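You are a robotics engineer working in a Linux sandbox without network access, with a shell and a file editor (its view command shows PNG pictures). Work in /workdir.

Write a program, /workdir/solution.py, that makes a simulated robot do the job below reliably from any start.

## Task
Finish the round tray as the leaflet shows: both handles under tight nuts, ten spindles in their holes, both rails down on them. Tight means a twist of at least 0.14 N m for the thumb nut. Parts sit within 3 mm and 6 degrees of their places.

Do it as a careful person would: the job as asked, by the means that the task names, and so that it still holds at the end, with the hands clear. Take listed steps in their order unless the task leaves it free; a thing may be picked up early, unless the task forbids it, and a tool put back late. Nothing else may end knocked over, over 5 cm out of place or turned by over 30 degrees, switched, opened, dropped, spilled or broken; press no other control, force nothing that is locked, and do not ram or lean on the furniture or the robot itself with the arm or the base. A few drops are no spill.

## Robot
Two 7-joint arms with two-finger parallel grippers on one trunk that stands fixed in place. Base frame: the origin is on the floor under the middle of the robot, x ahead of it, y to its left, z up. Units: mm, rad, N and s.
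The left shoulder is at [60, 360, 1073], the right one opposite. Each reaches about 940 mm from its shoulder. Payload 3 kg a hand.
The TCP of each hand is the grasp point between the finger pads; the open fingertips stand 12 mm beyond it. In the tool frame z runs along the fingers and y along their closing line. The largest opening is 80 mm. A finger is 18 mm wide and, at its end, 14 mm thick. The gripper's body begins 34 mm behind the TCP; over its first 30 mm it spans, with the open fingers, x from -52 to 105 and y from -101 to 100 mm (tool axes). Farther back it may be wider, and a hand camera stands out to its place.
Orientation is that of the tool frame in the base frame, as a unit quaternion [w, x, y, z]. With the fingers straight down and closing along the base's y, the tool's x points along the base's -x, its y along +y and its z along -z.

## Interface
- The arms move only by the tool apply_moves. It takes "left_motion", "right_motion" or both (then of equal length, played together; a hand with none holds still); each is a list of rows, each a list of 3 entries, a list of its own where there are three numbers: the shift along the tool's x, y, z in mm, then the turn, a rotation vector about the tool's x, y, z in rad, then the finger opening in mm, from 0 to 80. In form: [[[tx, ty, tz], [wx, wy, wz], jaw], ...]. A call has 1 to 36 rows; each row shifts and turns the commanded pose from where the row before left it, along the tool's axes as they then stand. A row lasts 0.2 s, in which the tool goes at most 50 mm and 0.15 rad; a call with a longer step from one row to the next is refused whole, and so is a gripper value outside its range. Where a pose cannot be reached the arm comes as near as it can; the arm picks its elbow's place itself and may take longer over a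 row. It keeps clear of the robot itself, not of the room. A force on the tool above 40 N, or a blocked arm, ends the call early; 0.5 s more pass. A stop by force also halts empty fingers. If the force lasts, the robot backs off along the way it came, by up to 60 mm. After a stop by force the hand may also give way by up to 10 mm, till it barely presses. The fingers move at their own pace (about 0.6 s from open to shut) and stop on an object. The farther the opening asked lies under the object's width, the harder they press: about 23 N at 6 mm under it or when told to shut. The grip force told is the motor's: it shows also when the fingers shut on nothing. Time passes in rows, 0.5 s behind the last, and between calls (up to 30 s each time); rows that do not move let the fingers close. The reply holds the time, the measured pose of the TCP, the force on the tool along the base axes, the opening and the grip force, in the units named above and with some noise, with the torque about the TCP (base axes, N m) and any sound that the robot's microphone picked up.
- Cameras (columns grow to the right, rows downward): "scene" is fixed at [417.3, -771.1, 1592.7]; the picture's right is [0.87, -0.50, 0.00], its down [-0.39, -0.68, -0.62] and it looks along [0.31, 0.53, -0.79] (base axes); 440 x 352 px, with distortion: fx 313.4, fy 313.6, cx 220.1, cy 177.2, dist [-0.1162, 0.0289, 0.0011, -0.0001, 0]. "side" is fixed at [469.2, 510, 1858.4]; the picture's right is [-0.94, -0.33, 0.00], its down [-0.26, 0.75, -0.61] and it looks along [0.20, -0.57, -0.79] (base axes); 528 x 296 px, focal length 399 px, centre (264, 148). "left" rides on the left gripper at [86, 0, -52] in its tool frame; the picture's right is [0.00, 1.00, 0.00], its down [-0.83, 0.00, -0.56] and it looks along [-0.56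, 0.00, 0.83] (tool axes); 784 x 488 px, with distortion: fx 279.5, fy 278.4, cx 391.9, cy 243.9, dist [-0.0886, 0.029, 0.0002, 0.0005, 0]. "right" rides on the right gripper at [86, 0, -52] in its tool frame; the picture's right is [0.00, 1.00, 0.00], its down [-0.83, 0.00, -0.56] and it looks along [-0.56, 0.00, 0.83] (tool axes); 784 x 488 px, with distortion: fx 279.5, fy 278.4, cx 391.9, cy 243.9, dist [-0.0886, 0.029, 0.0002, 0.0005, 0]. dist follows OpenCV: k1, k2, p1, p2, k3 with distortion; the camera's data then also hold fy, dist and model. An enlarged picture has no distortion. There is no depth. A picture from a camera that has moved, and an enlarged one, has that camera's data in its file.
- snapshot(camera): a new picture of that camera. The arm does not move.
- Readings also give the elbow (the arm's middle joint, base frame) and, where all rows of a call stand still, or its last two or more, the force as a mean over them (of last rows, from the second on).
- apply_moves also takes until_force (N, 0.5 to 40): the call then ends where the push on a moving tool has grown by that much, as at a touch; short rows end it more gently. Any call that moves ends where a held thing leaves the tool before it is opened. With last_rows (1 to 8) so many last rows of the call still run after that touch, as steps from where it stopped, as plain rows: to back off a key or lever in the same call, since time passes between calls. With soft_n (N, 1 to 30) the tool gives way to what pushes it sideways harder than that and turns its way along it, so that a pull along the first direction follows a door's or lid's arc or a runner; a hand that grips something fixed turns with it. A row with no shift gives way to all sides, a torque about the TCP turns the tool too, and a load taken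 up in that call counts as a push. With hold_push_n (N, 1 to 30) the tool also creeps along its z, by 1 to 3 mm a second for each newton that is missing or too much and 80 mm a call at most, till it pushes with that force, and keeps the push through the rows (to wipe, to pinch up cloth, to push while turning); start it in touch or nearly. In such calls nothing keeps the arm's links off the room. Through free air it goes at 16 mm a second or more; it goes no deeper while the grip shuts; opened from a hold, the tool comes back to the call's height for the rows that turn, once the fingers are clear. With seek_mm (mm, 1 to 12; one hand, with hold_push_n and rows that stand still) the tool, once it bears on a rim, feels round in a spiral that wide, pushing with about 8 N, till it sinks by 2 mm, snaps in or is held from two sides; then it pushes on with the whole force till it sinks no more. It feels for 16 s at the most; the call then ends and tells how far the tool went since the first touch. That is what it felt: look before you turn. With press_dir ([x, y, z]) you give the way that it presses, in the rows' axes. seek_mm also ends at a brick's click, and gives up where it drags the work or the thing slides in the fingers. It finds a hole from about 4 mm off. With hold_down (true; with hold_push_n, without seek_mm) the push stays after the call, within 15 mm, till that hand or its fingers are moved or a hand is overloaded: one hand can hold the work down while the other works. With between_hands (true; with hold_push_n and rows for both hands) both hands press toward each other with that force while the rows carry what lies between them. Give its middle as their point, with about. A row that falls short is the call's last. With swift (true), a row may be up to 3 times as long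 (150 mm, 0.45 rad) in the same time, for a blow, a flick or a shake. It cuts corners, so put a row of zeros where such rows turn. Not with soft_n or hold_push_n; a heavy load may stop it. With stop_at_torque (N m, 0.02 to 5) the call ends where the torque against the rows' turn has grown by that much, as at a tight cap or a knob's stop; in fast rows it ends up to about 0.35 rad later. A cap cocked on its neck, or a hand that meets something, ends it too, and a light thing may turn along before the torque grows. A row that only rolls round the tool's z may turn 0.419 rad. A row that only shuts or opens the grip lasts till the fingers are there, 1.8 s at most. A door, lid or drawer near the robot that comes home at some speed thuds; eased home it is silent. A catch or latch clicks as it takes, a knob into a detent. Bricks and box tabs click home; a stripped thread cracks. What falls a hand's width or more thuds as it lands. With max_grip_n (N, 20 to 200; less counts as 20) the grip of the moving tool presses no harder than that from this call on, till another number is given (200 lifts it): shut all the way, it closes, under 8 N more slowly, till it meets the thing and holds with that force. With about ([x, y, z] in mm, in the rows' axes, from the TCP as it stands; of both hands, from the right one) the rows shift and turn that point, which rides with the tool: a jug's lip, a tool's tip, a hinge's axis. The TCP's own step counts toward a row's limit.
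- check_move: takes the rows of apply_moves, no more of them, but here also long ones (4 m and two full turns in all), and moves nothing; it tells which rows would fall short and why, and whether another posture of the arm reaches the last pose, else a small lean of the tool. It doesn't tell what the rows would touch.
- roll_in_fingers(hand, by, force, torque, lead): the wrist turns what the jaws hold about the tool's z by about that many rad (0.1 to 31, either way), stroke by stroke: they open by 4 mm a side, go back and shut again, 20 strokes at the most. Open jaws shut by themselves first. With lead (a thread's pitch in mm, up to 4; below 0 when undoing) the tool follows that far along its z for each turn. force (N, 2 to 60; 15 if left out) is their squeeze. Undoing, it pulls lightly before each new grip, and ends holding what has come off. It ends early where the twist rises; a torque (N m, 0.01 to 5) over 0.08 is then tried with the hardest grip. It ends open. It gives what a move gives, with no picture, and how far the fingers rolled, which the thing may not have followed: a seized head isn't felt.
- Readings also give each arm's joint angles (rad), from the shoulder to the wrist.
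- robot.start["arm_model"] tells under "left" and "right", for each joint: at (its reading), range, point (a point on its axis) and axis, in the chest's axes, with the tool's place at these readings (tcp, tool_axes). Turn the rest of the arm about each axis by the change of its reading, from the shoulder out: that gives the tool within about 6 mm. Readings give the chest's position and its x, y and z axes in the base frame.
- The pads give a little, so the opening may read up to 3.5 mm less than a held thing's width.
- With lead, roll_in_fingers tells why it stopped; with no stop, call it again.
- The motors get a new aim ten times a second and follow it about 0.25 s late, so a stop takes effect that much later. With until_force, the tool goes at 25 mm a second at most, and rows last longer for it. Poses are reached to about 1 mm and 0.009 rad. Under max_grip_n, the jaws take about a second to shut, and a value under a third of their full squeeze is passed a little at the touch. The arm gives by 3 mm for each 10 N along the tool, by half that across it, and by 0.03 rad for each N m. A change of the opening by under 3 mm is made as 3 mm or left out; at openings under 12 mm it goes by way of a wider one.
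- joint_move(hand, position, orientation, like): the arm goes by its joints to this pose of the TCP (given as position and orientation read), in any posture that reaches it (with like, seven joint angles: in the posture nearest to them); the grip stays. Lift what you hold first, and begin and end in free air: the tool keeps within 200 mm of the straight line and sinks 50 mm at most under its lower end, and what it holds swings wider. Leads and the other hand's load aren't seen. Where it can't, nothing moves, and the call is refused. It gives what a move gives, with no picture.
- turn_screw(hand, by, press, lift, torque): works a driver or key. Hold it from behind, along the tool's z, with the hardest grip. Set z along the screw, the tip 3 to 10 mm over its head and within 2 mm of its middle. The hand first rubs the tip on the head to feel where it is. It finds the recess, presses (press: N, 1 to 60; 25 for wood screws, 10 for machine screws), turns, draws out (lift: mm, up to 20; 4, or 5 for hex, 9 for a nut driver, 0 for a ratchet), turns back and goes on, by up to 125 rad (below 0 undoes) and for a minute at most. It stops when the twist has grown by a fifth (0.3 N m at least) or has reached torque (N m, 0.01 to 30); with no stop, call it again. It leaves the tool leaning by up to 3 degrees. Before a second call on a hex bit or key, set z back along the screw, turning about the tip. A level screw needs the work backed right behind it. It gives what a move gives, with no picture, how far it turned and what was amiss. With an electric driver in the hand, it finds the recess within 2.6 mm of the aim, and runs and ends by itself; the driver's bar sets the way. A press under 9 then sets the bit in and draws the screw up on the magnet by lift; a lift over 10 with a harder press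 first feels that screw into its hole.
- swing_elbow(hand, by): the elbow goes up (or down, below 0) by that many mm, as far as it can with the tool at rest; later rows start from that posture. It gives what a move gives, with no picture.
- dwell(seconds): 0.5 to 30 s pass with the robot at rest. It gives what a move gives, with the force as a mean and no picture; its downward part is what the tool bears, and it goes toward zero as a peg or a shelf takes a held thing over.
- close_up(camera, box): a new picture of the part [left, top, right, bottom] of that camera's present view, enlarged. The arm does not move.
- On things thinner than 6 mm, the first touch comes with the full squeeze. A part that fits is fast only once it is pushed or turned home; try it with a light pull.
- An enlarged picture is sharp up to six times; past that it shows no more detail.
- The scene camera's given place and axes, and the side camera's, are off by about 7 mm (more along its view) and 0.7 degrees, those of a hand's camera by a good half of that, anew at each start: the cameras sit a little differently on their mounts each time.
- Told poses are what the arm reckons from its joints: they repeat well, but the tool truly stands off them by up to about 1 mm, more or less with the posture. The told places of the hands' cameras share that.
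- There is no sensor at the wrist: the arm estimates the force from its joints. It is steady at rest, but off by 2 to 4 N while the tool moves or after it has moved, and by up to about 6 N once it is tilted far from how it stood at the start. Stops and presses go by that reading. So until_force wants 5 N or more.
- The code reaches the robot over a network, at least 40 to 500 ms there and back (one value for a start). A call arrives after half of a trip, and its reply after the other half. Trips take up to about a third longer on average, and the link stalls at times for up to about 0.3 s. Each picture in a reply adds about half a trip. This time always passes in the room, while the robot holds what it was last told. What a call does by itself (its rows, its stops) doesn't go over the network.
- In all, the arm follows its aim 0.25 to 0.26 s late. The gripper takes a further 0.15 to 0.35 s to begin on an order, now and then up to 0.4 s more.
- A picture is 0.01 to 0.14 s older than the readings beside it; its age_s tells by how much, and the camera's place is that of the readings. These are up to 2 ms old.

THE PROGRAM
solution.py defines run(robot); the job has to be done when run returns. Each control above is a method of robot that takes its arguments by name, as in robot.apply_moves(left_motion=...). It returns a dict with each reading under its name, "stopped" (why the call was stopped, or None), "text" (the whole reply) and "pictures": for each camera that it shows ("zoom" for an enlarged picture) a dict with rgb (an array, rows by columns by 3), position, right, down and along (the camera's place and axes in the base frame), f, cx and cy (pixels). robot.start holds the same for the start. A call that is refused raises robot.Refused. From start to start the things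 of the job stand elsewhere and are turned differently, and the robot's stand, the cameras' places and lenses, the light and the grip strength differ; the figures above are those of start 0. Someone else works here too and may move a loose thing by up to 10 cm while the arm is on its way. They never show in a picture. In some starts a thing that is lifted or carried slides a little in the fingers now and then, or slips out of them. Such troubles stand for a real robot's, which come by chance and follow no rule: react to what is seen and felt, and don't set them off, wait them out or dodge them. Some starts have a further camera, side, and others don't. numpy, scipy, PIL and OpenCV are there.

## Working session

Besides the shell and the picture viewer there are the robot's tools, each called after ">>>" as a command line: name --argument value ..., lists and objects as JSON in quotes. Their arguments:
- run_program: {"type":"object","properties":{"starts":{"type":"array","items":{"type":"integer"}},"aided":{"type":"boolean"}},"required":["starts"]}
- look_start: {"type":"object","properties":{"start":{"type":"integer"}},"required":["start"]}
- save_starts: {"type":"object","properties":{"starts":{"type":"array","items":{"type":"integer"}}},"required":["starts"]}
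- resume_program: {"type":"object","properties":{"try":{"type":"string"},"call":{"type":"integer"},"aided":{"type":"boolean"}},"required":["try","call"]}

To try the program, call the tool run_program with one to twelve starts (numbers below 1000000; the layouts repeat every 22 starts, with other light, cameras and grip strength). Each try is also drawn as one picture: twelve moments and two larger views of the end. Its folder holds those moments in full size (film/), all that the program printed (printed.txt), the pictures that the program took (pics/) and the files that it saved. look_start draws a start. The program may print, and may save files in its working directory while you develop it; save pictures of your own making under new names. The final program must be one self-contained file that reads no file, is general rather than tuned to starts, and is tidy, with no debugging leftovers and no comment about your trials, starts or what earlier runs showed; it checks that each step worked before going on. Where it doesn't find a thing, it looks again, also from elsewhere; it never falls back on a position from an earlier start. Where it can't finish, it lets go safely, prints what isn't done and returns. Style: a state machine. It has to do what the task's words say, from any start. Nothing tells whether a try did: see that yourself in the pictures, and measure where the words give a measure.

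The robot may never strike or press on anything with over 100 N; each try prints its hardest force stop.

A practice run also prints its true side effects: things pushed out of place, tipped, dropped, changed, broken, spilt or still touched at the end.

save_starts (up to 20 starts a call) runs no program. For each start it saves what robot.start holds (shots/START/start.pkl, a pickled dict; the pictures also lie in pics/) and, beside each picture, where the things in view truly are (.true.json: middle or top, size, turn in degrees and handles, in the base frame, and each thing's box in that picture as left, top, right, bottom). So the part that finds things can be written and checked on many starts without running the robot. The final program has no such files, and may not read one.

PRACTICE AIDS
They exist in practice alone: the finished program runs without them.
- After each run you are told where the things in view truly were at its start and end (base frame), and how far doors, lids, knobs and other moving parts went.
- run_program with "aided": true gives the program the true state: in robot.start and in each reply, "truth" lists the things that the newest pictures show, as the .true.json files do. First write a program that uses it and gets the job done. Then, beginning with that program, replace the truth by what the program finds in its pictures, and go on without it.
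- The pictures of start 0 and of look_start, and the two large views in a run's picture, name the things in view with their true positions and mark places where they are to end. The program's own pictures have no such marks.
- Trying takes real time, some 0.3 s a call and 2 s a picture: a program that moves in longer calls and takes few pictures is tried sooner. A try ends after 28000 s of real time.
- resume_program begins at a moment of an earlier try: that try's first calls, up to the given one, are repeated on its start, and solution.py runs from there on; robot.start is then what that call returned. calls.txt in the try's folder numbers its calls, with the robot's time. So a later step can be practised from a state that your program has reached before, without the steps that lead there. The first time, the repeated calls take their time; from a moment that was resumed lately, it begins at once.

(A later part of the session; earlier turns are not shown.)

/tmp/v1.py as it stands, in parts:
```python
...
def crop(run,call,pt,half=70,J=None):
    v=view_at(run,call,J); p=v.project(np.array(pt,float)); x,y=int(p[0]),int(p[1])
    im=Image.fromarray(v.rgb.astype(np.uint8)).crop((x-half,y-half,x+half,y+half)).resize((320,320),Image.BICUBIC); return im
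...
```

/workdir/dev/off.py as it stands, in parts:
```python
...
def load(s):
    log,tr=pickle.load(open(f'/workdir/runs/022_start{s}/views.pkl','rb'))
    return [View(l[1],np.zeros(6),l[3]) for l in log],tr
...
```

```bash
cd /workdir; for s in 29 31 32 33 36 47 48 52; do echo == $s; grep -E "FIRST|BAD" runs/043_start$s/debug.txt; done; cat > /tmp/an43.py <<'E'
import pickle,glob,numpy as np
np.set_printoptions(precision=2,suppress=True,linewidth=200)
for d in sorted(glob.glob('/workdir/runs/043_*')):
    try: R=pickle.load(open(d+'/rec.pkl','rb'))
    except Exception as e: print(d,'none'); continue
    print(d,len(R))
    for r in R:
        b=r['base']; s='%2d h=%5.2f '%(r['n'],r.get('h',np.nan))
        for k in 'agudxo':
            if k in r:
                n=r[k]; s+=' %s[%s w%.1f fz%.0f%s%s]'%(k,(n['tool']-b)[:3,3].round(1),n['w'],n['f'][2],' H' if n['h'] else '',' S' if n['stop'] else '')
        print(s,r.get('bad'))
E
python3 /tmp/an43.py
```

```text
== 29
FIRST True 0.9858156028368794
BAD 4 held
== 31
FIRST True 0.9776951672862454
BAD 5 held
== 32
FIRST True 0.9700374531835206
BAD 3 open
== 33
FIRST True 0.9813432835820896
BAD 3 regrip
== 36
== 47
FIRST True 0.9530685920577617
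BAD 1 held
== 48
FIRST True 0.9338235294117647
BAD 0 held
== 52
FIRST True 0.9185185185185185
BAD 7 held
/workdir/runs/043_start29 5
 0 h= 0.18  a[[ 0.1  0.4 -0.3] w26.1 fz0] g[[ 0.1  0.4 -0.2] w20.0 fz1] u[[-0.1  0.5  2.3] w20.0 fz-0] d[[-0.8  0.8 -0.3] w20.0 fz1] o[[-0.9  0.8 -0.3] w26.1 fz0] 
 1 h=-0.35  a[[-0.3 -0.1 -0.1] w26.1 fz0] g[[-0.1 -0.  -0.2] w20.0 fz-0] u[[-0.3 -0.2  2.2] w20.0 fz-1] d[[ 0.7  0.5 -0.3] w20.0 fz0] o[[ 0.7  0.5 -0.4] w26.1 fz-1] 
 2 h=-0.13  a[[-0.3 -0.2 -0.2] w26.1 fz-0] g[[-0.3 -0.1 -0.2] w20.0 fz-0] u[[-0.2 -0.   2. ] w20.0 fz-1] d[[-0.3 -0.3 -0.2] w20.0 fz0] o[[-0.3 -0.2 -0.2] w26.1 fz0] 
 3 h=-0.09  a[[ 0.2 -0.   0. ] w26.1 fz0] g[[ 0.2 -0.   0. ] w20.0 fz0] u[[ 0.3 -0.   2.2] w20.0 fz0] d[[ 0.8 -0.9  0. ] w20.0 fz2] o[[ 0.8 -0.9  0. ] w26.1 fz1] 
 4 h=-0.30  a[[ 0.4 -0.1 -0.1] w26.1 fz1] g[[ 0.3 -0.  -0.2] w20.0 fz1] u[[-0.7 -0.4  2.1] w20.0 fz0] d[[ 0.2  0.3 -0.6] w20.3 fz1] held
/workdir/runs/043_start31 6
 0 h= 0.27  a[[ 0.7  0.6 -0.5] w25.9 fz0] g[[ 0.4  0.5 -0.6] w20.0 fz1] u[[0.7 0.2 1.3] w20.0 fz-0] d[[ 0.5  0.4 -0.1] w20.0 fz-1] o[[ 0.4  0.4 -0.1] w26.0 fz-1] 
 1 h= 0.02  a[[-0.7  0.2 -0.3] w26.0 fz-0] g[[-0.7  0.2 -0.5] w20.0 fz-1] u[[0.3 0.6 2.1] w20.0 fz-1] d[[ 0.1 -0.2 -0.4] w20.0 fz0] o[[ 0.1 -0.2 -0.4] w26.0 fz1] 
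 2 h=-0.12  a[[ 0.   0.1 -0.4] w26.0 fz1] g[[ 0.   0.1 -0.4] w20.0 fz1] u[[-0.2 -0.1  1.9] w19.9 fz0] d[[-0.3  0.2 -0.3] w20.0 fz1] o[[-0.3  0.2 -0.4] w26.0 fz1] 
 3 h= 0.16  a[[0.  0.3 0.2] w26.0 fz-0] g[[0.  0.3 0.2] w20.0 fz-0] u[[0.1 0.4 2.2] w20.0 fz-0] d[[ 0.7 -0.2  0.7] w20.0 fz-0] o[[ 0.7 -0.2  0.7] w26.0 fz-0] 
 4 h=-0.18  a[[-0.3  0.2 -0.5] w26.0 fz0] g[[-0.1  0.2 -0.5] w20.0 fz0] u[[-0.1  0.3  1.6] w20.0 fz0] d[[-0.3 -0.  -0.2] w20.0 fz-0] o[[-0.3 -0.  -0.2] w26.0 fz0] 
 5 h=-0.35  a[[-0.4 -0.  -0.2] w26.0 fz-0] g[[ 0.4 -0.  -0.5] w20.0 fz0] u[[-0.5  0.5  1.7] w20.0 fz-0] d[[-0.7  0.4 -0.7] w20.8 fz1] held
/workdir/runs/043_start32 4
 0 h=-0.10  a[[ 0.7 -0.2 -0.1] w25.8 fz0] g[[ 0.7 -0.2 -0.1] w19.9 fz0] u[[ 0.9 -0.3  2.2] w19.9 fz-1] d[[ 0.5 -0.4 -0.2] w19.9 fz1] o[[ 0.5 -0.4 -0.2] w26.0 fz1] 
 1 h= 0.25  a[[-0.1  0.4 -0.1] w26.0 fz1] g[[-0.1  0.4 -0.3] w19.9 fz0] u[[-0.6  0.3  1.9] w19.9 fz-0] d[[-1.   0.2  0.2] w19.9 fz0] o[[-1.   0.2  0.2] w26.0 fz0] 
 2 h= 0.28  a[[ 0.4 -0.1  0.2] w26.0 fz-0] g[[ 0.4 -0.2  0.3] w19.9 fz-0] u[[ 0.1 -0.   2.4] w19.9 fz-1] d[[ 0.  -0.   0.3] w19.9 fz-1] o[[ 0.  -0.   0.2] w25.8 fz-1] 
 3 h= 0.05  a[[ 0.  -0.   0.2] w25.8 fz-0] g[[ 0.  -0.1  0.2] w19.9 fz-1] u[[ 0.  -0.1  2. ] w19.9 fz-1] d[[-0.5  0.8  0.6] w19.9 fz-1] o[[-0.4  0.8  0. ] w26.6 fz-1 H] open
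/workdir/runs/043_start33 4
 0 h=-0.12  a[[ 0.  -0.2  0.6] w25.9 fz1] g[[ 0.  -0.3  0.4] w20.2 fz1] u[[-0.1 -0.3  2.4] w20.2 fz1] d[[ 0.  -0.3  1. ] w20.2 fz1] o[[ 0.  -0.3  1. ] w26.1 fz1] 
 1 h= 0.21  a[[-0.1 -0.4 -0.3] w26.1 fz2] g[[-0.1 -0.2 -0.4] w20.2 fz2] u[[-0.1 -0.2  1.8] w20.2 fz2] d[[-0.1 -0.5 -0.9] w20.2 fz2] o[[-0.1 -0.5 -0.8] w26.2 fz3] 
 2 h= 0.15  a[[0.3 0.6 0.5] w26.2 fz2] g[[0.3 0.6 0.5] w20.0 fz2] u[[-0.4  0.6  2.4] w20.0 fz0] d[[-0.3  0.6  1. ] w20.0 fz1] o[[-0.3  0.6  1. ] w25.9 fz1] 
 3 h=  nan  a[[-0.8 -0.4 -0.2] w25.9 fz2] g[[-0.7 -0.3 -0.3] w6.9 fz1 H] regrip
/workdir/runs/043_start36 none
/workdir/runs/043_start47 2
 0 h=-0.13  a[[0.5 0.2 0. ] w26.0 fz1] g[[0.5 0.2 0. ] w20.0 fz1] u[[0.3 0.2 2.2] w20.0 fz-0] d[[ 0.1  0.3 -0.1] w20.0 fz0] o[[ 0.1  0.3 -0.1] w26.0 fz0] 
 1 h=-0.39  a[[0.1 0.4 0. ] w26.0 fz1] g[[0.2 0.3 0. ] w20.0 fz1] u[[ 0.3 -0.7  2.3] w20.0 fz0] d[[ 0.2 -0.5 -0.8] w0.0 fz1 H S] held
/workdir/runs/043_start48 1
 0 h=-0.16  a[[ 0.1 -0.6 -0.6] w26.2 fz1] g[[ 0.1 -0.6 -0.6] w19.9 fz1] u[[ 0.1 -0.6  1.6] w19.9 fz0] d[[-0.  -0.5 -0.8] w20.3 fz1] held
/workdir/runs/043_start52 8
 0 h=-0.09  a[[ 0.2 -0.2  0. ] w26.3 fz-0] g[[ 0.1 -0.4 -0.1] w20.0 fz0] u[[ 0.1 -0.2  1.9] w20.0 fz-1] d[[ 0.6 -0.8  0. ] w20.0 fz1] o[[ 0.6 -0.8 -0.1] w26.3 fz-1] 
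 1 h= 0.16  a[[-0.2  0.   0. ] w26.3 fz-2] g[[-0.2  0.  -0.3] w20.0 fz-0] u[[0.  0.  1.8] w20.0 fz-1] d[[ 0.6  0.5 -0.2] w20.0 fz-0] o[[ 0.6  0.5 -0.1] w26.3 fz-0] 
 2 h= 0.26  a[[-0.5 -0.5 -0.4] w26.3 fz-1] g[[-0.5 -0.5 -0.3] w20.0 fz-1] u[[0.3 0.  1.7] w20.0 fz-2] d[[ 0.2 -0.2  0.4] w20.0 fz-2] o[[ 0.2 -0.1  0.4] w26.3 fz-2] 
 3 h=-0.12  a[[ 0.1 -0.1  0.3] w26.3 fz-2] g[[ 0.4 -0.5  1.6] w20.4 fz2] u[[ 0.5 -0.6  2.5] w20.4 fz-2] d[[ 0.2 -0.4  1.8] w20.4 fz-1] o[[ 0.3 -0.5  0.7] w26.3 fz-1] 
 4 h=-0.06  a[[ 0.5 -0.3 -0.3] w26.3 fz-1] g[[ 0.  -0.1 -0.4] w20.0 fz-2] u[[ 0.  -0.1  1.7] w20.0 fz-2] d[[-0.2  0.1  0. ] w20.0 fz-2] o[[-0.2  0.1  0. ] w26.3 fz-1] 
 5 h= 0.03  a[[-0.3  0.   0.1] w26.3 fz-1] g[[-0.4  0.   0. ] w20.0 fz-1] u[[-0.3 -0.1  1.8] w20.0 fz-2] d[[ 1.1 -0.1  0. ] w20.0 fz-2] o[[ 1.1 -0.1  0. ] w26.3 fz-1] 
 6 h=-0.10  a[[-0.5 -0.3 -0.5] w26.3 fz1] g[[-0.5 -0.3 -0.7] w20.4 fz1] u[[-0.4 -0.6  1.5] w20.4 fz-0] d[[-0.7  0.  -1. ] w20.4 fz0] o[[-0.7  0.  -0.5] w26.3 fz-0] 
 7 h=-0.25  a[[0.1 0.7 0.5] w26.3 fz-2] g[[0.1 0.7 0.4] w20.0 fz-2] u[[0.3 0.4 2.6] w20.0 fz-3] d[[0.1 0.3 0.1] w20.4 fz-1] held
```

```bash
cd /workdir; ls runs/043_start29; ls runs/043_start29/pics | tail -3; cat dev/debug.py; for s in 29 31 32 33 47 48 52; do echo == $s; tail -4 runs/043_start$s/calls.txt | cut -c1-250; done
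```

```text
calls.txt
debug.txt
film
film.png
pics
printed.txt
rec.pkl
solution.py
states.pkl
266_right.png
293_right.json
293_right.png


# ======== dev only
import pickle, time, traceback, sys
np.set_printoptions(precision=2, suppress=True, linewidth=250)
_log = open('debug.txt', 'w'); _n = dict(calls=0, clock=0, pics=0, truth=None, t0=time.process_time())
def say(*a): print(*a, file=_log, flush=True)
def six(T): o = offset(np.eye(4), T); return np.r_[o[:3], np.degrees(o[3:])]
class Spy:
    def __init__(s, r): s._r = r; s.start = r.start; s.Refused = r.Refused
    def __getattr__(s, name):
        f = getattr(s._r, name)
        def call(**kw):
            rep = f(**kw); _n['calls'] += 1
            if 'clock' in rep: _n['clock'] = rep['clock']
            if rep.get('truth'): _n['truth'] = rep['truth']
            if name in ('snapshot', 'close_up'): say(f"  #{_n['calls']} {name}")
            elif 'right_position' in rep:
                w, x, y, z = rep['right_orientation']; T = pose(Rotation.from_quat([x, y, z, w]).as_matrix(), rep['right_position']); yaw, lean = yaw_and_lean(T)
                extra = [l for l in rep['text'].split('\n') if l and not l.startswith(('left_', 'right_', 'chest', 'clock', 'right joints', 'left joints', 'stopped in'))]
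                say(f"  #{_n['calls']} t{rep['clock']:.0f} {name[:5]} n{len(kw.get('right_motion', []))}", T[:3, 3].round(1), 'y%.2f' % yaw, lean, 'f', np.array(rep['right_ft_force']), 'w', rep['right_width'], ('g%.0f' % rep['right_grip_force']) if rep['right_grip_force'] > 5 else '', ('STOP ' + rep['stopped'][:150]) if rep['stopped'] else '', extra or '')
            return rep
        return call
_fit = fit
def fit(views, shape, guess, spread, reach=3.0, hiders=(), about=None, play=None):
    T, sh = _fit(views, shape, guess, spread, reach, hiders, about, play)
    name = next((k.name + ('-held' if about is not None else '') for k in KINDS if shape is k.shape or shape is k.held), 'tray')
    if name == 'tray' and not np.any(spread): say(f'       marks {sh:.2f}')
    elif sys._getframe(2).f_code.co_name != 'find' and sys._getframe(1).f_code.co_name not in ('fit_fallen', '<listcomp>', 'find_cocked') and sys._getframe(3).f_code.co_name != 'review':
        say(f'     fit {name} v{len(views)} r{reach} {sh:.2f}', T[:3, 3].round(1), 'd', np.r_[(T - guess)[:3, 3], np.degrees(Rotation.from_matrix(T[:3, :3] @ guess[:3, :3].T).as_rotvec())].round(1))
    return T, sh
def _pack(job):
    def enc(v):
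        if isinstance(v, Part): return ('P', v.kind.name, v.pose, job.loose.index(v) if v in job.loose else -1)
        if isinstance(v, Plan): return ('L', v.cost, vars(v.grip), v.start, None if v.seat is None else job.seats.index(v.seat), v.goal)
        if isinstance(v, Seat): return ('S', job.seats.index(v))
        return v
    d = {k: enc(v) for k, v in vars(job).items() if k not in ('robot', 'arm', 'seats', 'loose')}
    return d, [{k: v for k, v in vars(s).items() if k != 'kind'} for s in job.seats], [{**vars(p), 'kind': p.kind.name} for p in job.loose], job.arm.jaw
def _unpack(job, packed):
    d, seats, loose, jaw = packed; K = {k.name: k for k in KINDS}
    for s, v in zip(job.seats, seats): vars(s).update(v)
    job.loose = [Part(**{**p, 'kind': K[p['kind']]}) for p in loose]; job.arm.jaw = jaw
    for k, v in d.items():
        if isinstance(v, tuple) and v and isinstance(v[0], str) and v[0] == 'L': v = Plan(v[1], Grip(**v[2]), v[3], None if v[4] is None else job.seats[v[4]], v[5])
        elif isinstance(v, tuple) and v and isinstance(v[0], str): v = job.seats[v[1]] if v[0] == 'S' else job.loose[v[3]] if v[3] >= 0 else Part(K[v[1]], v[2])
        setattr(job, k, v)
_ff = Job.fit_fallen if 'Spy' in globals() else None
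def _fit_fallen(self, views, kind, guess):
    sh, T = _ff(self, views, kind, guess)
    if sh > kind.sure - 0.2: say(f"     fallen {kind.name} {'zoom' if views[0].focal[0] > 290 else 'wide'} {sh:.2f}", kind.middle(T).round(1), 'tilt %.0f' % np.degrees(tilt(T)))
    return sh, T
if _ff: Job.fit_fallen = _fit_fallen
RESUME = None
STOP_AFTER = None
def HOOK(job, state): return state
def run(robot):
    job = Job(Spy(robot)); state = State.PARK_LEFT; states = {}
    if RESUME:
        name, packed, _n['calls'] = pickle.loads(RESUME); _unpack(job, packed); state = State[name]
    try:
        while state is not None:
            state = HOOK(job, state)
            if state is None: break
            states[_n['calls']] = (state.name, pickle.loads(pickle.dumps(_pack(job))), _n['calls']); pickle.dump(states, open('states.pkl', 'wb'))
            say(f"== {state.name} call {_n['calls']} t{_n['clock']:.0f} cpu{time.process_time() - _n['t0']:.0f}", job.seat.name if job.seat else '', f'try{job.seat.tries}' if job.seat else '')
            new = getattr(job, state.name.lower())()
            if state is State.LEAVE: break
            if state is State.SEARCH: say('   loose', ' '.join(f"{p.kind.name[0]}({p.at[0]:.0f},{p.at[1]:.0f},{p.at[2]:.0f}{'' if abs(p.pose[2,2])>.99 else ' t%.0f' % np.degrees(tilt(p.pose))})" for p in job.loose))
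            if state is State.CHOOSE and new is State.PICK:
                P = job.plan; a = P.start @ P.grip.tool; b = (P.goal if P.seat is None else job.tray @ P.seat.place @ P.goal) @ P.grip.tool
                say('   plan', job.part.kind.name, 'cost %.1f w%.0f' % (P.cost, P.grip.width), a[:3, 3].round(), 'y%.2f' % yaw_and_lean(a)[0], yaw_and_lean(a)[1], '->', P.seat.name if P.seat else 'stage t%.0f' % np.degrees(tilt(P.goal)), b[:3, 3].round(), 'y%.2f' % yaw_and_lean(b)[0], yaw_and_lean(b)[1])
            state = new
    except Exception:
        say(traceback.format_exc()); print(traceback.format_exc()[-600:])
== 29
254 477.5 s apply_moves
255 478.9 s apply_moves
256 481.0 s apply_moves
257 481.3 s snapshot
== 31
259 422.3 s apply_moves
260 423.4 s apply_moves
261 425.4 s apply_moves
262 425.5 s snapshot
== 32
250 437.1 s apply_moves
251 438.9 s apply_moves
252 440.2 s apply_moves
253 440.3 s snapshot
== 33
247 492.3 s apply_moves
248 493.9 s apply_moves
249 495.6 s apply_moves
250 495.9 s snapshot
== 47
239 429.8 s apply_moves
240 431.1 s apply_moves
241 432.6 s apply_moves
242 432.7 s snapshot
== 48
292 574.8 s apply_moves
293 576.2 s apply_moves
294 578.1 s apply_moves
295 578.4 s snapshot
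== 52
304 591.6 s apply_moves
305 593.2 s apply_moves
306 595.5 s apply_moves
307 595.9 s snapshot
```

```bash
cd /workdir; python3 - <<'E'
from PIL import Image
import glob
ims=[]
for s in (29,31,48,52,47,32):
    p=sorted(glob.glob(f'runs/043_start{s}/pics/*_right.png'))[-1]
    ims.append(Image.open(p).crop((92,60,692,380)))
W=Image.new('RGB',(1200,960))
for i,im in enumerate(ims): W.paste(im,((i%2)*600,(i//2)*320))
W.save('/tmp/a.png')
E
```

```text
(no output)
```

View /tmp/a.png

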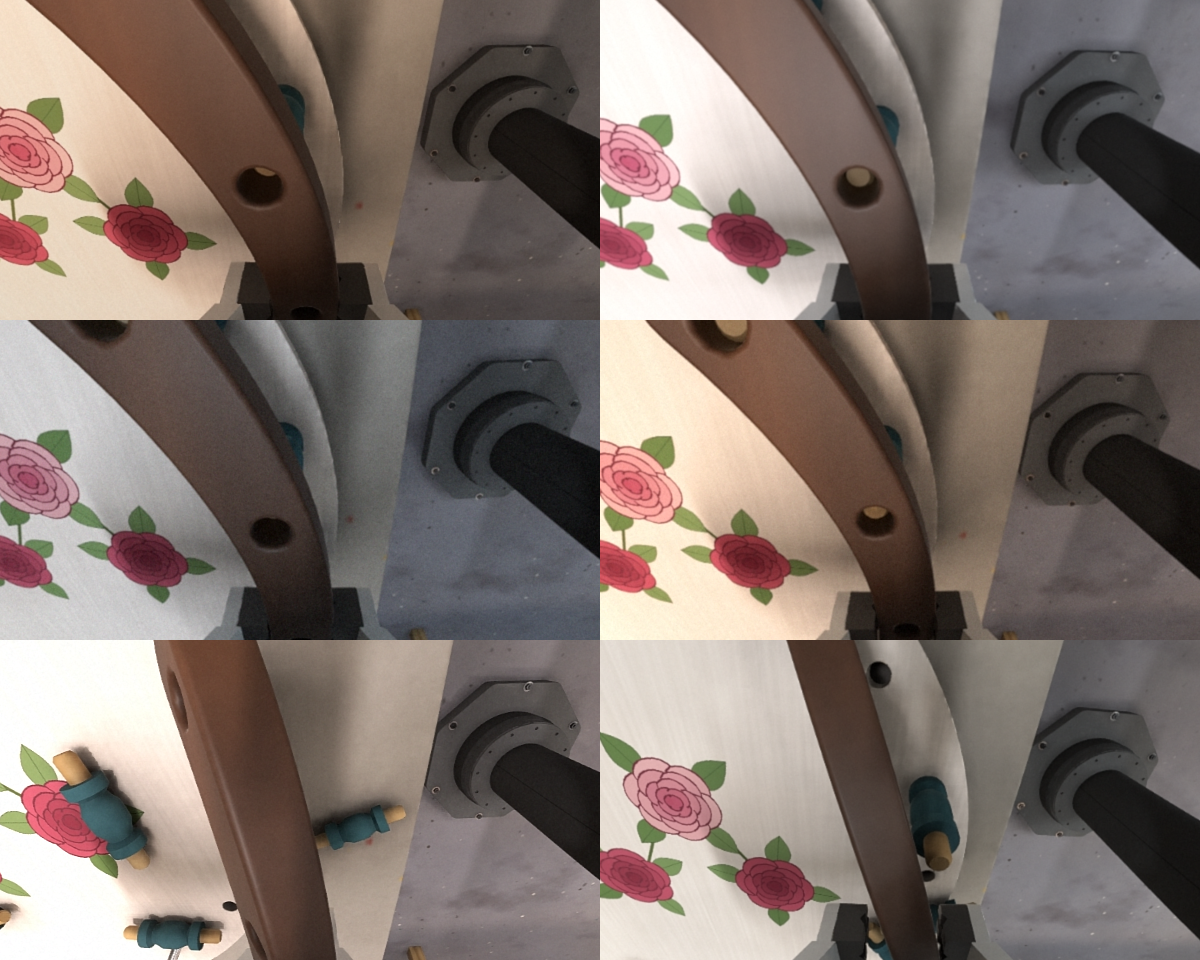

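```bash
cd /workdir; ls /tmp/x*.py; for r in 038 040 041; do echo "=== $r"; f=$(ls -d runs/${r}_* | head -1); awk '/^REC = /,0' $f/solution.py | head -60; ls -d runs/${r}_*; done
```

```text
/tmp/x1.py
/tmp/x2.py
/tmp/x3.py
/tmp/x4.py
/tmp/x5.py
/tmp/x6.py
/tmp/x7.py
=== 038
runs/038_start29
runs/038_start30
runs/038_start31
runs/038_start32
runs/038_start33
runs/038_start34
runs/038_start37
runs/038_start38
runs/038_start42
runs/038_start44
=== 040
runs/040_start29
runs/040_start30
runs/040_start31
runs/040_start32
runs/040_start33
runs/040_start34
runs/040_start37
runs/040_start42
=== 041
runs/041_start29
runs/041_start30
runs/041_start31
runs/041_start32
```

```bash
cd /workdir; sed -n 130,240p dev/src/3_parts.py; cat dev/src/1_geometry.py
```

```text
        footprint = np.full((300, 300), 255, np.uint8)
        for cloud in self.clouds:
            corners = (carry(rest, cloud)[:, :2] + 150).round().astype(np.int32)
            cv2.fillConvexPoly(footprint, cv2.convexHull(corners), 0)
        grown = (cv2.distanceTransform(footprint, cv2.DIST_L2, 5) < 6).astype(np.uint8)
        border = cv2.findContours(grown, cv2.RETR_EXTERNAL, cv2.CHAIN_APPROX_NONE)[0][0][:, 0] - 150.0
        border = border[::max(len(border) // 20, 8)]
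        middles = carry(rest, self.within)
        nearest = norm(border[:, None] - middles[None, :, :2], axis=2).argmin(1)
        around = carry(inv(rest), np.column_stack([border, middles[nearest, 2]]))
        return [(flat(0, 0, level, yaw) @ rest, self.within, around) for level in levels for yaw in turns]


def tipped(about_x, about_y, height):
    return pose(turn([about_x, about_y, 0]), (0, 0, height))


BOARD, HOLDER = 9.0, 21.0
LEVELS, ANY_LEVEL = (0.0, BOARD, HOLDER, TRAY_HEIGHT), np.arange(0, 55, 7)
ROUND = [flat(0, 0, 0, yaw) for yaw in every(15)]
NUT_WIDTH, NUT_JAW = 19.3, 31.0
SLIGHT, STEEP = sorted(np.arange(-11, 12) * 0.06, key=abs), np.arange(-22, 23) * 0.08
ENDWISE, ACROSS = tipped(np.pi / 2, 0, 0), np.pi / 2 + np.arange(-3, 4) * 0.15

HANDLE = Kind(
    'handle', handle_shape(), handle_shape(), dark, sure=0.72, apart=25, entry=15, wobble=(0.04, 0.03),
    rest=(flat(0, 0, 0), every(5, 180), LEVELS),
    tumbles=[(lying, every(8), ANY_LEVEL)
             for lying in (flat(0, 0, 0), tipped(0, 0.45, 20), tipped(0.6, 0, 6), tipped(1.75, 0, 10.9))],
    alike=[flat(0, 0, 0), flat(0, 0, 0, np.pi)],
    grips=pinches(tool_at((0, 0, 26.5), 0), SLIGHT, 9.4, 26),
    rescues=pinches(tool_at((0, 0, 19), np.pi / 2), STEEP[abs(STEEP) > 0.7], 77, 80, pad=(-5.5, 7.8))
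    + [grip for roll in STEEP[::2]
       for grip in pinches(tool_at((0, 0, 33.3), 0, (0, roll)), (0, -0.3, 0.3), 9.4, 20, pad=(0, 10))],
    stances=[(0, 0.45), (1.75, 0.2)])
NUT = Kind(
    'nut', nut_shape(), nut_shape(), brass, sure=0.65, apart=18, entry=4.8, wobble=(0.005, 0.015),
    rest=(flat(0, 0, 0), [0], LEVELS),
    tumbles=[(flat(0, 0, 0), [0], LEVELS), (tipped(np.pi, 0, 21), [0], LEVELS),
             (tipped(np.pi / 2, 0, 10.2), every(30), LEVELS)],
    alike=ROUND,
    grips=pinches(tool_at((0, 0, 17), 0), SLIGHT, NUT_WIDTH, NUT_JAW),
    rescues=pinches(tool_at((0, 0, 14), 0), STEEP, NUT_WIDTH, NUT_JAW, pad=(-3, 8))
    + pinches(tool_at((0, 0, 12), 0), ACROSS, NUT_WIDTH, 27, 2.0, pad=(0, 9.5))
    + pinches(tool_at((0, 0, 9.5), 0), np.pi + np.arange(-6, 7) * 0.15, NUT_WIDTH, 27, 2.0, pad=(0, 9.5))
    + pinches(raised(ENDWISE, 10.5), [0], 20.3, NUT_JAW, pad=(0, 8)),
    stances=[(0, 0.27), (np.pi / 2, 0.25), (np.pi, 0.1)])
SPINDLE = Kind(
    'spindle', spindle_shape(False), spindle_shape(True), teal, sure=0.75, apart=15, entry=11, wobble=(0.005, 0.06),
    rest=(flat(0, 0, 17), [0], [HOLDER]),
    tumbles=[(flat(0, 0, 17), [0], ANY_LEVEL), (tipped(np.pi / 2, 0, 8), every(15, 180), ANY_LEVEL)],
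    alike=ROUND + [alike @ tipped(np.pi, 0, 0) for alike in ROUND],
    grips=pinches(tool_at((0, 0, 12), 0), SLIGHT, 15.1, 28),
    rescues=pinches(tool_at((0, 0, 10), 0), STEEP, 15.1, 28, pad=(-5.5, 7.8))
    + [grip for z in (0, 14) for grip in pinches(tool_at((0, 0, z), 0), ACROSS, 15.1, 24, 2.0, pad=(0, 9.5))]
    + pinches(ENDWISE, [0], 55.3, 66, 2.0, pad=(0, 7.8)),
    stances=[(np.pi / 2, 0.06)])
RAIL_GRIPS = [grip for a, side in product(np.radians([0, -10, 10, -20, 20]), (1, -1)) for grip in pinches(
    tool_at((HOLE_RING * (np.cos(a) - 1), HOLE_RING * np.sin(a), 15.5), a + side * np.pi / 2),
    SLIGHT, 20.2, 32, 2 * abs(a))]
RAIL = Kind(
    'rail', rail_shape(), rail_shape(), dark, sure=0.76, apart=22, entry=11, wobble=(0.007, 0.03),
    rest=(flat(0, 0, 0), every(4), LEVELS),
    tumbles=[(flat(0, 0, 0), every(6), np.arange(0, 92, 7))],
    alike=[flat(0, 0, 0)], grips=RAIL_GRIPS, rescues=[], stances=[(0, 0.06)])
KINDS = (HANDLE, NUT, SPINDLE, RAIL)

NUT_SET_ON, NUT_DOWN, PITCH, NUT_TWIST = 10.0, 4.0, 1.0, 0.145


@dataclass(eq=False)
class Part:
    kind: Kind
    pose: np.ndarray

    @property
    def at(self):
        return self.pose[:3, 3]


@dataclass(eq=False)
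class Seat:
    name: str
    kind: Kind
    place: np.ndarray       # in the tray's frame
    filled: bool = False
    done: bool = False
    tries: int = 0
    bias: float = None      # by how much the camera overrates the height of its nut


def board_under(points, margins, height):
    """Points on the top of an oblong board that stands out by two margins round some things, the long way first."""
    middle, size, degrees = cv2.minAreaRect(np.float32(points)[:, :2].copy())
    halves = np.array(size) / 2 + (margins if size[0] > size[1] else margins[::-1])
    top = block(*(np.linspace(-half, half, int(half / 2.5)) for half in halves), [height])
    return carry(flat(*middle, 0, np.radians(degrees)), top)


def leaflet():
    """The seats in the order in which the leaflet fills them."""
    sides = (('left', 122), ('right', -122))
    seats = [Seat(f'{side} handle', HANDLE, flat(0, y, 0)) for side, y in sides]
    seats += [Seat(f'{row} {side} nut', NUT, flat(x, y, NUT_SET_ON))
              for row, x in (('near', -58), ('far', 58)) for side, y in sides]
    for row, holes, yaw in (('far', HOLES[:5], 0), ('near', HOLES[5:], np.pi)):
        seats += [Seat(f'{row} spindle {k + 1}', SPINDLE, flat(*hole, 17)) for k, hole in enumerate(holes)]
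        seats.append(Seat(f'{row} rail', RAIL, flat(*holes[2], 34, yaw)))
    return seats


"""Finishes the round tray in the leaflet's order: handles, nuts, far spindles and rail, near spindles and rail.

The right arm does the work and sees with its hand camera; the left arm keeps out of the way.
Poses are 4 x 4 matrices in the base frame unless said otherwise. Units are mm, rad and N.
"""
from dataclasses import dataclass
from enum import Enum, auto
from functools import cache
from itertools import islice, product

import cv2
import numpy as np
from numpy.linalg import inv, norm
from scipy.spatial.transform import Rotation

# ---------------------------------------------------------------- geometry

SHOULDER = np.array([60.0, -360.0, 1073.0])
FINGERS_DOWN = np.diag([-1.0, 1.0, -1.0])
UP = np.array([0.0, 0.0, 1.0])


def turn(vector):
    return Rotation.from_rotvec(vector).as_matrix()


def pose(rotation, position=(0, 0, 0)):
    out = np.eye(4)
    out[:3, :3], out[:3, 3] = rotation, position
    return out


def flat(x, y, z, yaw=0.0):
    return pose(turn([0, 0, yaw]), (x, y, z))


def nudge(six):
    """The pose given by a shift and a rotation vector."""
    return pose(turn(six[3:]), six[:3])


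def offset(start, end):
    """The shift and the rotation vector that lead from one pose to another, in the axes of the first."""
    step = inv(start) @ end
    return np.concatenate([step[:3, 3], Rotation.from_matrix(step[:3, :3]).as_rotvec()])


def carry(frame, points):
    return np.asarray(points, float) @ frame[:3, :3].T + frame[:3, 3]


def raised(frame, height):
    return flat(0, 0, height) @ frame


def swung(frame, vector, point):
    """The pose, turned by a rotation vector about a point."""
    return pose(turn(vector), point) @ flat(*-point) @ frame


def tilt(frame):
    return np.arccos(np.clip(frame[2, 2], -1, 1))


def heading(frame):
    return np.arctan2(frame[1, 0], frame[0, 0])


def bearing(point):
    """The direction in which a point lies from the right shoulder."""
    return np.arctan2(point[1] - SHOULDER[1], point[0] - SHOULDER[0])


def tool_at(position, yaw, lean=(0, 0)):
    """Fingers down, turned by yaw, then leaning so that they point along the level vector lean."""
    return pose(turn([lean[1], -lean[0], 0]) @ turn([0, 0, yaw]) @ FINGERS_DOWN, position)


def yaw_and_lean(tool):
    """The inverse of tool_at, with the yaw counted so that the wrist need not pass its stop."""
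    along = tool[:3, 2]
    level = max(np.hypot(along[0], along[1]), 1e-9)
    lean = along[:2] / level * np.arctan2(level, -along[2])
    yaw = heading(turn([-lean[1], lean[0], 0]) @ tool[:3, :3] @ FINGERS_DOWN)
    stop = bearing(tool[:3, 3]) - 2.3
    return stop + (yaw - stop) % (2 * np.pi), lean


def between(start, end, step):
    """The poses of the tool on the straight way from one to another, a row apart."""
    first, last = (np.hstack([frame[:3, 3], *yaw_and_lean(frame)]) for frame in (start, end))
    way = last - first
    count = int(np.ceil(max(norm(way[:3]) / step, (abs(way[3]) + norm(way[4:])) / 0.13, 1) - 1e-6))
    return [tool_at(at[:3], at[3], at[4:]) for at in np.linspace(first, last, count + 1)[1:]]


def backed(tool, distance):
    """The tool, drawn back as steeply as it can be without moving along its closing line."""
    way = UP - tool[2, 1] * tool[:3, 1]
    return flat(*distance * way / norm(way)) @ tool


def ring(radius, z=0.0, count=32, centre=(0, 0)):
    angles = np.arange(count) * 2 * np.pi / count
    return np.column_stack([centre[0] + radius * np.cos(angles), centre[1] + radius * np.sin(angles),
                            np.full(count, float(z))])


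def block(xs, ys, zs):
    return np.array(list(product(xs, ys, zs)), float)
```

```bash
cd /workdir; for k in 3 4 5 6; do echo "=== x$k"; cat /tmp/x$k.py | cut -c1-260; done
```

```text
=== x3
TOTAL = [0]; rng = np.random.default_rng(int(abs(time.time()*1000)) % 100000); _out = open('cyc.txt', 'w')
def press(job, way, g):
    arm = job.arm; zs = []
    for _ in range(4):
        before = arm.tool[2, 3]
        if way == 0: ok = arm.move(raised(arm.aim, -1.2), step=0.4, rest=1, until_force=5) and before - arm.tool[2, 3] > 0.4
        else: ok = arm.move(raised(arm.aim, -3.6), step=0.4, until_force=5)
        zs.append(round(arm.tool[2, 3] - g, 1))
        if not ok: break
    return zs, bool(arm.stopped)
_ins = Job.insert
def _insert(self):
    ok = _ins(self)
    if ok: print('first', *press(self, 1, self.seat_pose()[2, 3]), file=_out, flush=True)
    return ok
Job.insert = _insert
def HOOK(job, state):
    if state is State.CHOOSE and not job.seats[0].done:
        for s in job.seats[:12]: s.done = True
    if state is State.CHECK:
        arm = job.arm; r = job.robot; base = arm.tool.copy(); last = {}
        rd = arm.read
        def read(reply, aim=None): last['t'] = reply['text']; last['f'] = np.array(reply['right_ft_force']); rd(reply, aim)
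        arm.read = read
        for n in range(14):
            if TOTAL[0] >= 42: return None
            TOTAL[0] += 1
            arm.move(base, rest=1, jaw=28); arm.set_jaw(0); g = arm.tool.copy()
            if not job.holding(): print('LOST', n, file=_out, flush=True); return None
            want = np.r_[rng.uniform(-.5, .5), rng.uniform(-.4, .4), -rng.uniform(0, 1.6)]
            arm.move(g @ nudge([0, 0, -4, 0, 0, 0]), g @ nudge([*want, 0, 0, 0]), step=1.2, rest=2); z0 = arm.tool[2, 3] - g[2, 3]; f0 = last['f'][2]
            zs, st = press(job, n % 2, g[2, 3]); f1 = last['f'][2]
            arm.move(arm.tool, rest=1); z2 = arm.tool[2, 3] - g[2, 3]; f2 = last['f'][2]
            arm.set_jaw(28); thud = 'thud' in last['t']
            print('AB'[n % 2], '%.1f' % z0, zs, 'S' if st else '-', 'z %.1f %.1f' % (z2, arm.tool[2, 3] - g[2, 3]), 'f', f0, f1, f2, last['f'][2], 'THUD' if thud else '', file=_out, flush=True)
            if thud: return None
        del arm.read
    return state
=== x4
_out = open('cyc.txt', 'w'); PH = dict(p=0); DROPS = []
def out(*a): print(*a, file=_out, flush=True)
def probe(job, rng):
    arm = job.arm; res = []
    arm.move(tool_at((650, -270, 950), 1.5), rest=2)
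    spots = [(610, -270, 800), (630, -360, 800), (630, -180, 800), (820, -270, 800), (650, 0, 745), (760, -580, 745), (600, -80, 740), (740, -270, 790), (780, -60, 745), (600, -450, 740)]
    for n in range(70):
        at = np.array(spots[rng.integers(len(spots))], float); yaw = bearing(at) + rng.uniform(-2.0, 3.7); m = rng.choice([-1.5, -1.2, -1.0, -0.6, 0.6, 0.9])
        goal = tool_at(at, yaw) @ nudge([0, 0, 0, 0, m, 0]); y2, lean = yaw_and_lean(goal)
        a = np.hstack([arm.aim[:3, 3], *yaw_and_lean(arm.aim)]); b = np.hstack([at + (0, 0, 100), y2, lean]); c = np.hstack([at, y2, lean])
        rows, aim = [], arm.aim
        for p in [*np.linspace(a, b, 25)[1:], *np.linspace(b, c, 4)[1:]]:
            s = offset(aim, tool_at(p[:3], p[3], p[4:])); rows.append([s[:3].tolist(), s[3:].tolist(), 30.0]); aim = aim @ nudge(s)
        try: r = job.robot._r.check_move(right_motion=rows); r = {k: v for k, v in r.items() if k not in ('pictures', 'truth')}
        except job.robot.Refused as e: r = dict(text='REFUSED ' + str(e))
        res.append((at, yaw, m, goal, r))
    pickle.dump(res, open('probe.pkl', 'wb'))
def cycles(job, rng):
    arm = job.arm; last = {}; rd = arm.read
    def read(reply, aim=None): last['t'] = last.get('t', '') + ('H' if 'heard' in reply['text'] else ''); last['f'] = np.array(reply['right_ft_force']); rd(reply, aim)
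    arm.read = read; job.seat.filled = False
    for n in range(34):
        goal = job.tray @ job.seat.place @ job.twist @ job.grip
        arm.move(goal, step=2, rest=1, jaw=32); arm.set_jaw(0); job.hold = inv(job.grip)
        if not job.holding(): out('LOST'); break
        way = 'PG'[rng.integers(2)]; last['t'] = ''
        arm.move(raised(goal, 18), step=3, rest=2)
        v = job.look_at_hold()
        if not (job.follow_hold(v, RAIL.held) and job.follow_tray(v, 2.0)): out('UNSEEN', last['t']); break
        b = flat(*rng.uniform(-.4, .4, 2), 0); z0 = job.seat_pose()[2, 3]
        ok = arm.move(b @ job.seat_pose(13), step=4, rest=1) and arm.move(b @ job.seat_pose(2), step=1.2, until_force=7); a = last['t']; z1 = arm.tool[2, 3] - z0
        if ok and way == 'P': arm.move(raised(arm.aim, -7), step=0.4, until_force=5)
        elif ok: arm.move(b @ job.seat_pose(0.8), step=0.6, rest=1, until_force=5)
        z2 = arm.tool[2, 3] - z0; st = (arm.stopped or '-')[8:30]; c = last['t']; w = arm.width
        if z2 > 3 and job.holding(): out(way, 'CAUGHT %.1f' % z2); arm.move(raised(arm.tool, 5), step=2); job.insert()
        job.let_go(); good = job.sits([job.look()], job.seat)
        out(way, '%.1f %.1f' % (z1, z2), st, w, repr((a, c, last['t'])), 'ok' if good else 'BAD')
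        if not good: break
    del arm.read; job.hold = None; arm.move(raised(arm.tool, 40), step=5, jaw=32); job.seat.filled = True
_place = Job.place
def place(self):
    if PH['p'] < 2: return _place(self)
    rng = PH['rng']; arm = self.arm; mv = arm.move; calls = []
    arm.move = lambda goal, **k: (calls.append((goal, k)), True)[1]
    self.travel(self.seat_pose()); del arm.move
    up, over = calls[0][0], calls[-1][0]; f = rng.uniform(-0.5, 1.1); jaw = self.part.kind.jaw + 10
    if f < 0: mv(raised(arm.aim, (up - arm.aim)[2, 3] * -2 * f), step=18); at = arm.tool[:3, 3]; arm.set_jaw(jaw)
    else:
        mv(up, step=18); a, b = (np.hstack([T[:3, 3], *yaw_and_lean(T)]) for T in (arm.aim, over)); p = a + min(f, 1) * 0.8 * (b - a)
        mv(tool_at(p[:3], p[3], p[4:])); at = arm.tool[:3, 3]; mv(over, jaw=jaw, rest=2)
    self.hold = None; c0 = _n['calls']; self.look_round(at)
    DROPS.append((self.seat.name, f, at, c0, _n['truth'])); pickle.dump(DROPS, open('drops.pkl', 'wb'))
    self.seat.done = True
    return State.CHOOSE
Job.place = place
Job.tray_shift = lambda self: None
def HOOK(job, state):
    if state is State.CHOOSE and PH['p'] == 0:
        PH['p'] = 1; PH['rng'] = np.random.default_rng(int(abs(job.mount[0]) * 1e6)); probe(job, PH['rng'])
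        for s in job.seats[:12]: s.done = True
    if state is State.CHECK and job.seat.kind is RAIL:
        cycles(job, PH['rng']); job.seat.done = True; PH['p'] = 2
        job.seats = [job.seats[k] for k in (2, 3, 4, 5, 0, 1, 6, 7, 8, 9, 11, 12, 13, 14, 15, 16, 17)]
        for s in job.seats[:11]:
            s.done = False
            if s.place[0, 3] > 0: s.place[0, 3] -= 70
        job.leads = [job.tray[:3, 3]]; job.seat = None
        return State.SEARCH
    if state is State.INSPECT: return None
    return state
=== x5
_out = open('cyc.txt', 'w'); PH = dict(p=0); DROPS = []
def out(*a): print(*a, file=_out, flush=True)
def cycles(job, rng):
    arm = job.arm; last = {}; rd = arm.read
    def read(reply, aim=None): last['t'] = last.get('t', '') + ('H' if 'heard' in reply['text'] else ''); last['f'] = np.array(reply['right_ft_force']); rd(reply, aim)
    arm.read = read; job.seat.filled = False
    def state():
        v = [job.look()]; t0 = job.tray; there = job.follow_tray(v); sh, T = job.refit(v, RAIL, job.tray @ job.seat.place, (1, 1, 2, .04, .04, .01))
        return there and sh > .7 and norm((T - job.tray @ job.seat.place)[:3, 3]) < 2.2 and norm((t0 - job.tray)[:2, 3]) < 1.5, T
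    good, T = state(); out('first', good)
    for n in range(26 if good else 0):
        goal = flat(*T[:3, 3], heading(T)) @ job.twist @ job.grip; last['t'] = ''
        arm.move(goal, step=1, rest=2, jaw=26); arm.set_jaw(0, max_grip_n=20); job.hold = inv(job.grip)
        if not job.holding() or arm.stopped or last['t']: out('REGRIP', arm.stopped, last['t']); break
        gap = rng.choice([0.5, 1.2, 3.0])
        arm.move(raised(goal, 22), step=3, rest=2, max_grip_n=200)
        v = job.look_at_hold()
        if not (job.follow_hold(v, RAIL.held) and job.follow_tray(v, 2.0)): out('UNSEEN', last['t']); break
        z0 = job.seat_pose()[2, 3]
        ok = arm.move(job.seat_pose(14), step=4, rest=2) and arm.move(job.seat_pose(max(2, gap)), step=1.2, until_force=5); z1 = arm.tool[2, 3] - z0
        if ok: arm.move(job.seat_pose(gap), step=0.6, rest=1, until_force=5)
        job.follow_hold(job.look_at_hold(), RAIL.held); z2 = (arm.tool - job.seat_pose())[2, 3]; c = last['t']
        if z2 > gap + 1.5 and job.holding(): out('CAUGHT %.1f' % z2); arm.move(raised(arm.tool, 8), step=2); job.insert(); z2 = (arm.tool - job.seat_pose())[2, 3]; gap = 0.9
        job.let_go(); good, T = state()
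        out('G', gap, '%.1f %.1f' % (z1, z2), repr((c, last['t'])), 'ok' if good else 'BAD')
        if not good: break
    del arm.read; job.hold = None; arm.move(raised(arm.tool, 40), step=5, jaw=32, max_grip_n=200); job.seat.filled = True
_place = Job.place
def place(self):
    if self.seat.name.startswith(('near sp', 'near rail')): return _place(self)
    rng = PH['rng']; arm = self.arm; mv = arm.move; calls = []
    arm.move = lambda goal, **k: (calls.append((goal, k)), True)[1]
    self.travel(self.seat_pose()); del arm.move
    up, over = calls[0][0], calls[-1][0]; f = rng.uniform(-0.4, 1.1); jaw = self.part.kind.jaw + 10
    if f < 0: mv(raised(arm.aim, (up - arm.aim)[2, 3] * (1 + 1.5 * f)), step=18); at = arm.tool[:3, 3]; arm.set_jaw(jaw)
    else:
        mv(up, step=18); a, b = (np.hstack([T[:3, 3], *yaw_and_lean(T)]) for T in (arm.aim, over)); p = a + min(f, 1) * 0.7 * (b - a)
        mv(tool_at(p[:3], p[3], p[4:])); at = arm.tool[:3, 3]; mv(over, jaw=jaw, rest=2)
    self.hold = None; c0 = _n['calls']; self.look_round(at)
    DROPS.append((self.seat.name, f, at, c0, _n['truth'])); pickle.dump(DROPS, open('drops.pkl', 'wb'))
    self.seat.done = True
    return State.CHOOSE
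Job.place = place
Job.tray_shift = lambda self: None
def HOOK(job, state):
    if state is State.CHOOSE and PH['p'] == 0:
        PH['p'] = 1; PH['rng'] = np.random.default_rng(int(abs(job.mount[0]) * 1e6))
        job.seats = [job.seats[k] for k in (12, 13, 14, 15, 16, 17, 0, 1, 11, 6, 7, 8, 9, 10, 2, 3, 4, 5)]
        for s in job.seats[6:]:
            if s.place[0, 3] > 0: s.place[0, 3] -= 70
    if state is State.CHECK and job.seat.kind is RAIL:
        cycles(job, PH['rng']); job.seat.done = True
        return State.CHOOSE
    if state is State.CHOOSE and job.seat is not None and job.seat.tries > 1 and not job.seat.name.startswith('near sp'): job.seat.done = True
    if state is State.CHOOSE and job.searches > 0: job.seat.done = True; job.searches = 0
    if state is State.INSPECT: return None
    return state
=== x6
PH = dict(rng=None, todo=None, skip=set())
def truth_line(job):
    out = []
    for t in _n['truth'] or []:
        if t['name'] in ('bow handle', 'curved rail', 'spindle', 'thumb nut') and 'centre' in t:
            c = np.array(t['centre'])
            if all(norm(c - p.kind.middle(p.pose)) > 5 for p in job.loose + job.seated()): out.append('%s%s%s' % (t['name'].split()[-1][0], c.round(), np.round(t.get('size', 0))))
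    return ' '.join(out)
_place = Job.place
def place(self):
    if self.seat.name not in PH['todo']: return _place(self)
    PH['todo'].remove(self.seat.name)
    rng = PH['rng']; arm = self.arm; mv = arm.move; calls = []
    arm.move = lambda *goals, **k: (calls.append(goals), True)[1]
    self.travel(self.seat_pose()); del arm.move
    up, path = calls[0][0], calls[-1]; f = rng.uniform(-0.6, 1.0); jaw = self.plan.grip.jaw + 10
    if f < 0 or len(calls) < 2: mv(raised(arm.aim, max((up - arm.aim)[2, 3], 10) * (1 + min(f, 0) / 0.62)), step=18); at = arm.tool[:3, 3]; arm.set_jaw(jaw)
    else:
        k = max(int(f * 0.8 * len(path)), 1); mv(up, step=18); mv(*path[:k]); mv(*path[k:k + 3], jaw=jaw, rest=1); at = arm.tool[:3, 3]
    say('DROP', self.seat.name, '%.2f' % f, at.round())
    return self.lose(at)
Job.place = place
_review = Job.review
def review(self, views):
    _review(self, views)
    for s in self.seats:
        if s.name in PH['skip']: s.done = True
Job.review = review
_search = Job.search
def search(self):
    new = _search(self)
    if self.seat is not None: say('   unseen', truth_line(self))
    return new
Job.search = search
def HOOK(job, state):
    if state is State.CHOOSE and PH['rng'] is None:
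        rng = PH['rng'] = np.random.default_rng(int(abs(job.mount[0]) * 1e6) + 1); N = [s.name for s in job.seats]
        PH['todo'] = [rng.choice(N[:2]), rng.choice(N[2:4]), rng.choice(N[4:6]), *rng.choice(N[6:11], 2, replace=False), *rng.choice(N[12:17], 2, replace=False)] + ([rng.choice([N[11], N[17]])] if rng.random() < 0.6 else [])
    if state is State.RUN_DOWN: job.seat.done = True; return State.CHOOSE
    if state is State.LEAVE and job.seat is not None and not job.seat.done and job.inspections == 0 and job.hold is None and len(PH['skip']) < 3:
        say('GIVEUP', job.seat.name); job.seat.done = True; PH['skip'].add(job.seat.name); job.searches = 0; job.detour = None
        return State.CHOOSE
    return state
```

```bash
cd /workdir; ls -d runs/03[5-9]* runs/04[01]* | tr '\n' ' '; for d in runs/038_* runs/040_* runs/039_*; do [ -f $d/cyc.txt ] && { echo "== $d"; cat $d/cyc.txt | cut -c1-80 | tr '\n' '|' | cut -c1-1500; echo; }; done
```

```text
runs/035_start29 runs/035_start31 runs/035_start32 runs/035_start33 runs/035_start35 runs/035_start36 runs/036_start29 runs/036_start31 runs/036_start33 runs/036_start36 runs/037_start37 runs/037_start38 runs/037_start39 runs/037_start40 runs/037_start41 runs/037_start42 runs/037_start43 runs/037_start44 runs/038_start29 runs/038_start30 runs/038_start31 runs/038_start32 runs/038_start33 runs/038_start34 runs/038_start37 runs/038_start38 runs/038_start42 runs/038_start44 runs/039_start29 runs/039_start30 runs/039_start31 runs/039_start32 runs/039_start33 runs/039_start34 runs/039_start37 runs/039_start42 runs/040_start29 runs/040_start30 runs/040_start31 runs/040_start32 runs/040_start33 runs/040_start34 runs/040_start37 runs/040_start42 runs/041_start29 runs/041_start30 runs/041_start31 runs/041_start32 == runs/038_start29
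P CAUGHT 5.4|P 5.4 5.4 in row 10 (right hand) 20.0 ('', '', '') ok|G 2.1 0.9  20.3 ('', '', '') ok|UNSEEN |

== runs/038_start30

== runs/038_start31
P 2.2 -0.0 in row 12 (right hand) 20.0 ('', '', '') ok|G 1.9 0.8  20.2 ('', '', '') ok|P 2.5 -2.6 in row 17 (right hand) 20.0 ('', '', '') ok|P 2.3 0.2 in row 7 (right hand): 19.9 ('', '', '') ok|G 2.0 0.7  20.0 ('', '', '') ok|P 2.4 -0.3 in row 9 (right hand): 19.9 ('', '', '') ok|P 2.0 -0.1 in row 12 (right hand) 19.9 ('', '', '') ok|P 1.9 -0.2 in row 12 (right hand) 20.1 ('', '', '') BAD|

== runs/038_start32
G 1.8 0.7  20.2 ('', '', '') ok|G 1.9 0.9  19.9 ('', '', '') ok|P 2.5 0.1 in row 9 (right hand): 19.9 ('', '', '') ok|G 2.2 0.9  19.9 ('', '', '') ok|G 2.7 0.4  20.2 ('', '', '') ok|P 1.5 -0.3 in row 8 (right hand): 20.2 ('', '', '') ok|UNSEEN |

== runs/038_start33
P 2.3 0.2 in row 10 (right hand) 20.0 ('', '', '') ok|P 1.6 0.2 in row 10 (right hand) 20.0 ('', '', '') ok|P CAUGHT 7.4|P 7.4 7.4 in row 9 (right hand): 20.6 ('', '', '') ok|P 2.0 0.2 in row 11 (right hand) 20.0 ('', '', '') ok|P 2.1 0.6 in row 10 (right hand) 20.2 ('', '', '') ok|G 1.7 0.7  20.0 ('', '', '') ok|UNSEEN |

== runs/038_start34
P 1.8 0.6 in row 9 (right hand): 20.1 ('', '', '') ok|P 2.2 0.8 in row 6 (right hand): 20.1 ('', '', '') ok|P 2.3 2.2 in row 4 (right hand): 6.8 ('', 'H', 'HH') BAD|

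== runs/038_start37
P 2.6 -0.4 in row 12 (right hand) 19.9 ('', '', '') ok|G 2.2 1.1  19.9 ('', '', '') ok|G 1.6 0.7  19.9 ('', '', '') ok|P 2.4 -0.3 in row 12 (right hand) 19.9 ('', '', '') ok|G 2.0 0.7  20.3 ('', '', '') ok|P 2.4 -0.3 in row 11 (right hand) 19.9 ('', '', '') ok|P 1.7 -0.3 in row 14 (right hand) 19.9 ('', '', '') ok|G 1.5 0.7  19.9 ('', '', '') ok|P 2.1 -0.1 in row 12 (right hand) 19.9 ('', '', '') ok|UNSEEN |

== runs/038_start38
G 2.5 0.7  20.1 ('', '', '') ok|P 2.1 0.4 in row 10 (right hand) 20.2 ('', '', '') ok|P CAUGHT 9.4|P 9.4 9.4 in row 8 (right hand): 20.1 ('', '', '') ok|P CAUGHT 8.7|P 8.7 8.7 in row 8 (right hand): 20.2 ('', '', '') ok|P CAUGHT 11.0|P 11.0 11.0 in row 6 (right hand): 20.1 ('', '', '') BAD|

== runs/038_start42

== runs/038_start44
P CAUGHT 11.2|P 11.2 11.2 in row 6 (right hand): 19.9 ('', '', '') ok|P 1.5 0.1 in row 11 (right hand) 19.9 ('', '', '') ok|P 1.9 0.0 in row 11 (right hand) 19.9 ('', '', '') ok|G 1.7 0.6  20.2 ('', '', '') ok|P 2.3 -4.8  0.0 ('', '', '') ok|G CAUGHT 7.8|G 7.8 7.8 in row 8 (right hand): 19.9 ('', '', '') ok|G 2.0 1.2  19.9 ('', '', '') ok|P 2.6 0.5 in row 6 (right hand): 20.2 ('', '', '') ok|G 2.1 1.0  19.9 ('', '', '') ok|G 2.4 1.3  19.9 ('', '', '') ok|UNSEEN |

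== runs/040_start29
first False|

== runs/040_start30
first False|

== runs/040_start31
first False|

== runs/040_start32
first False|

== runs/040_start33
first False|

== runs/040_start34
first False|

== runs/040_start37
first False|

== runs/040_start42
first False|

== runs/039_start29

== runs/039_start30

== runs/039_start31

== runs/039_start32

== runs/039_start33

== runs/039_start34

== runs/039_start37

== runs/039_start42
```

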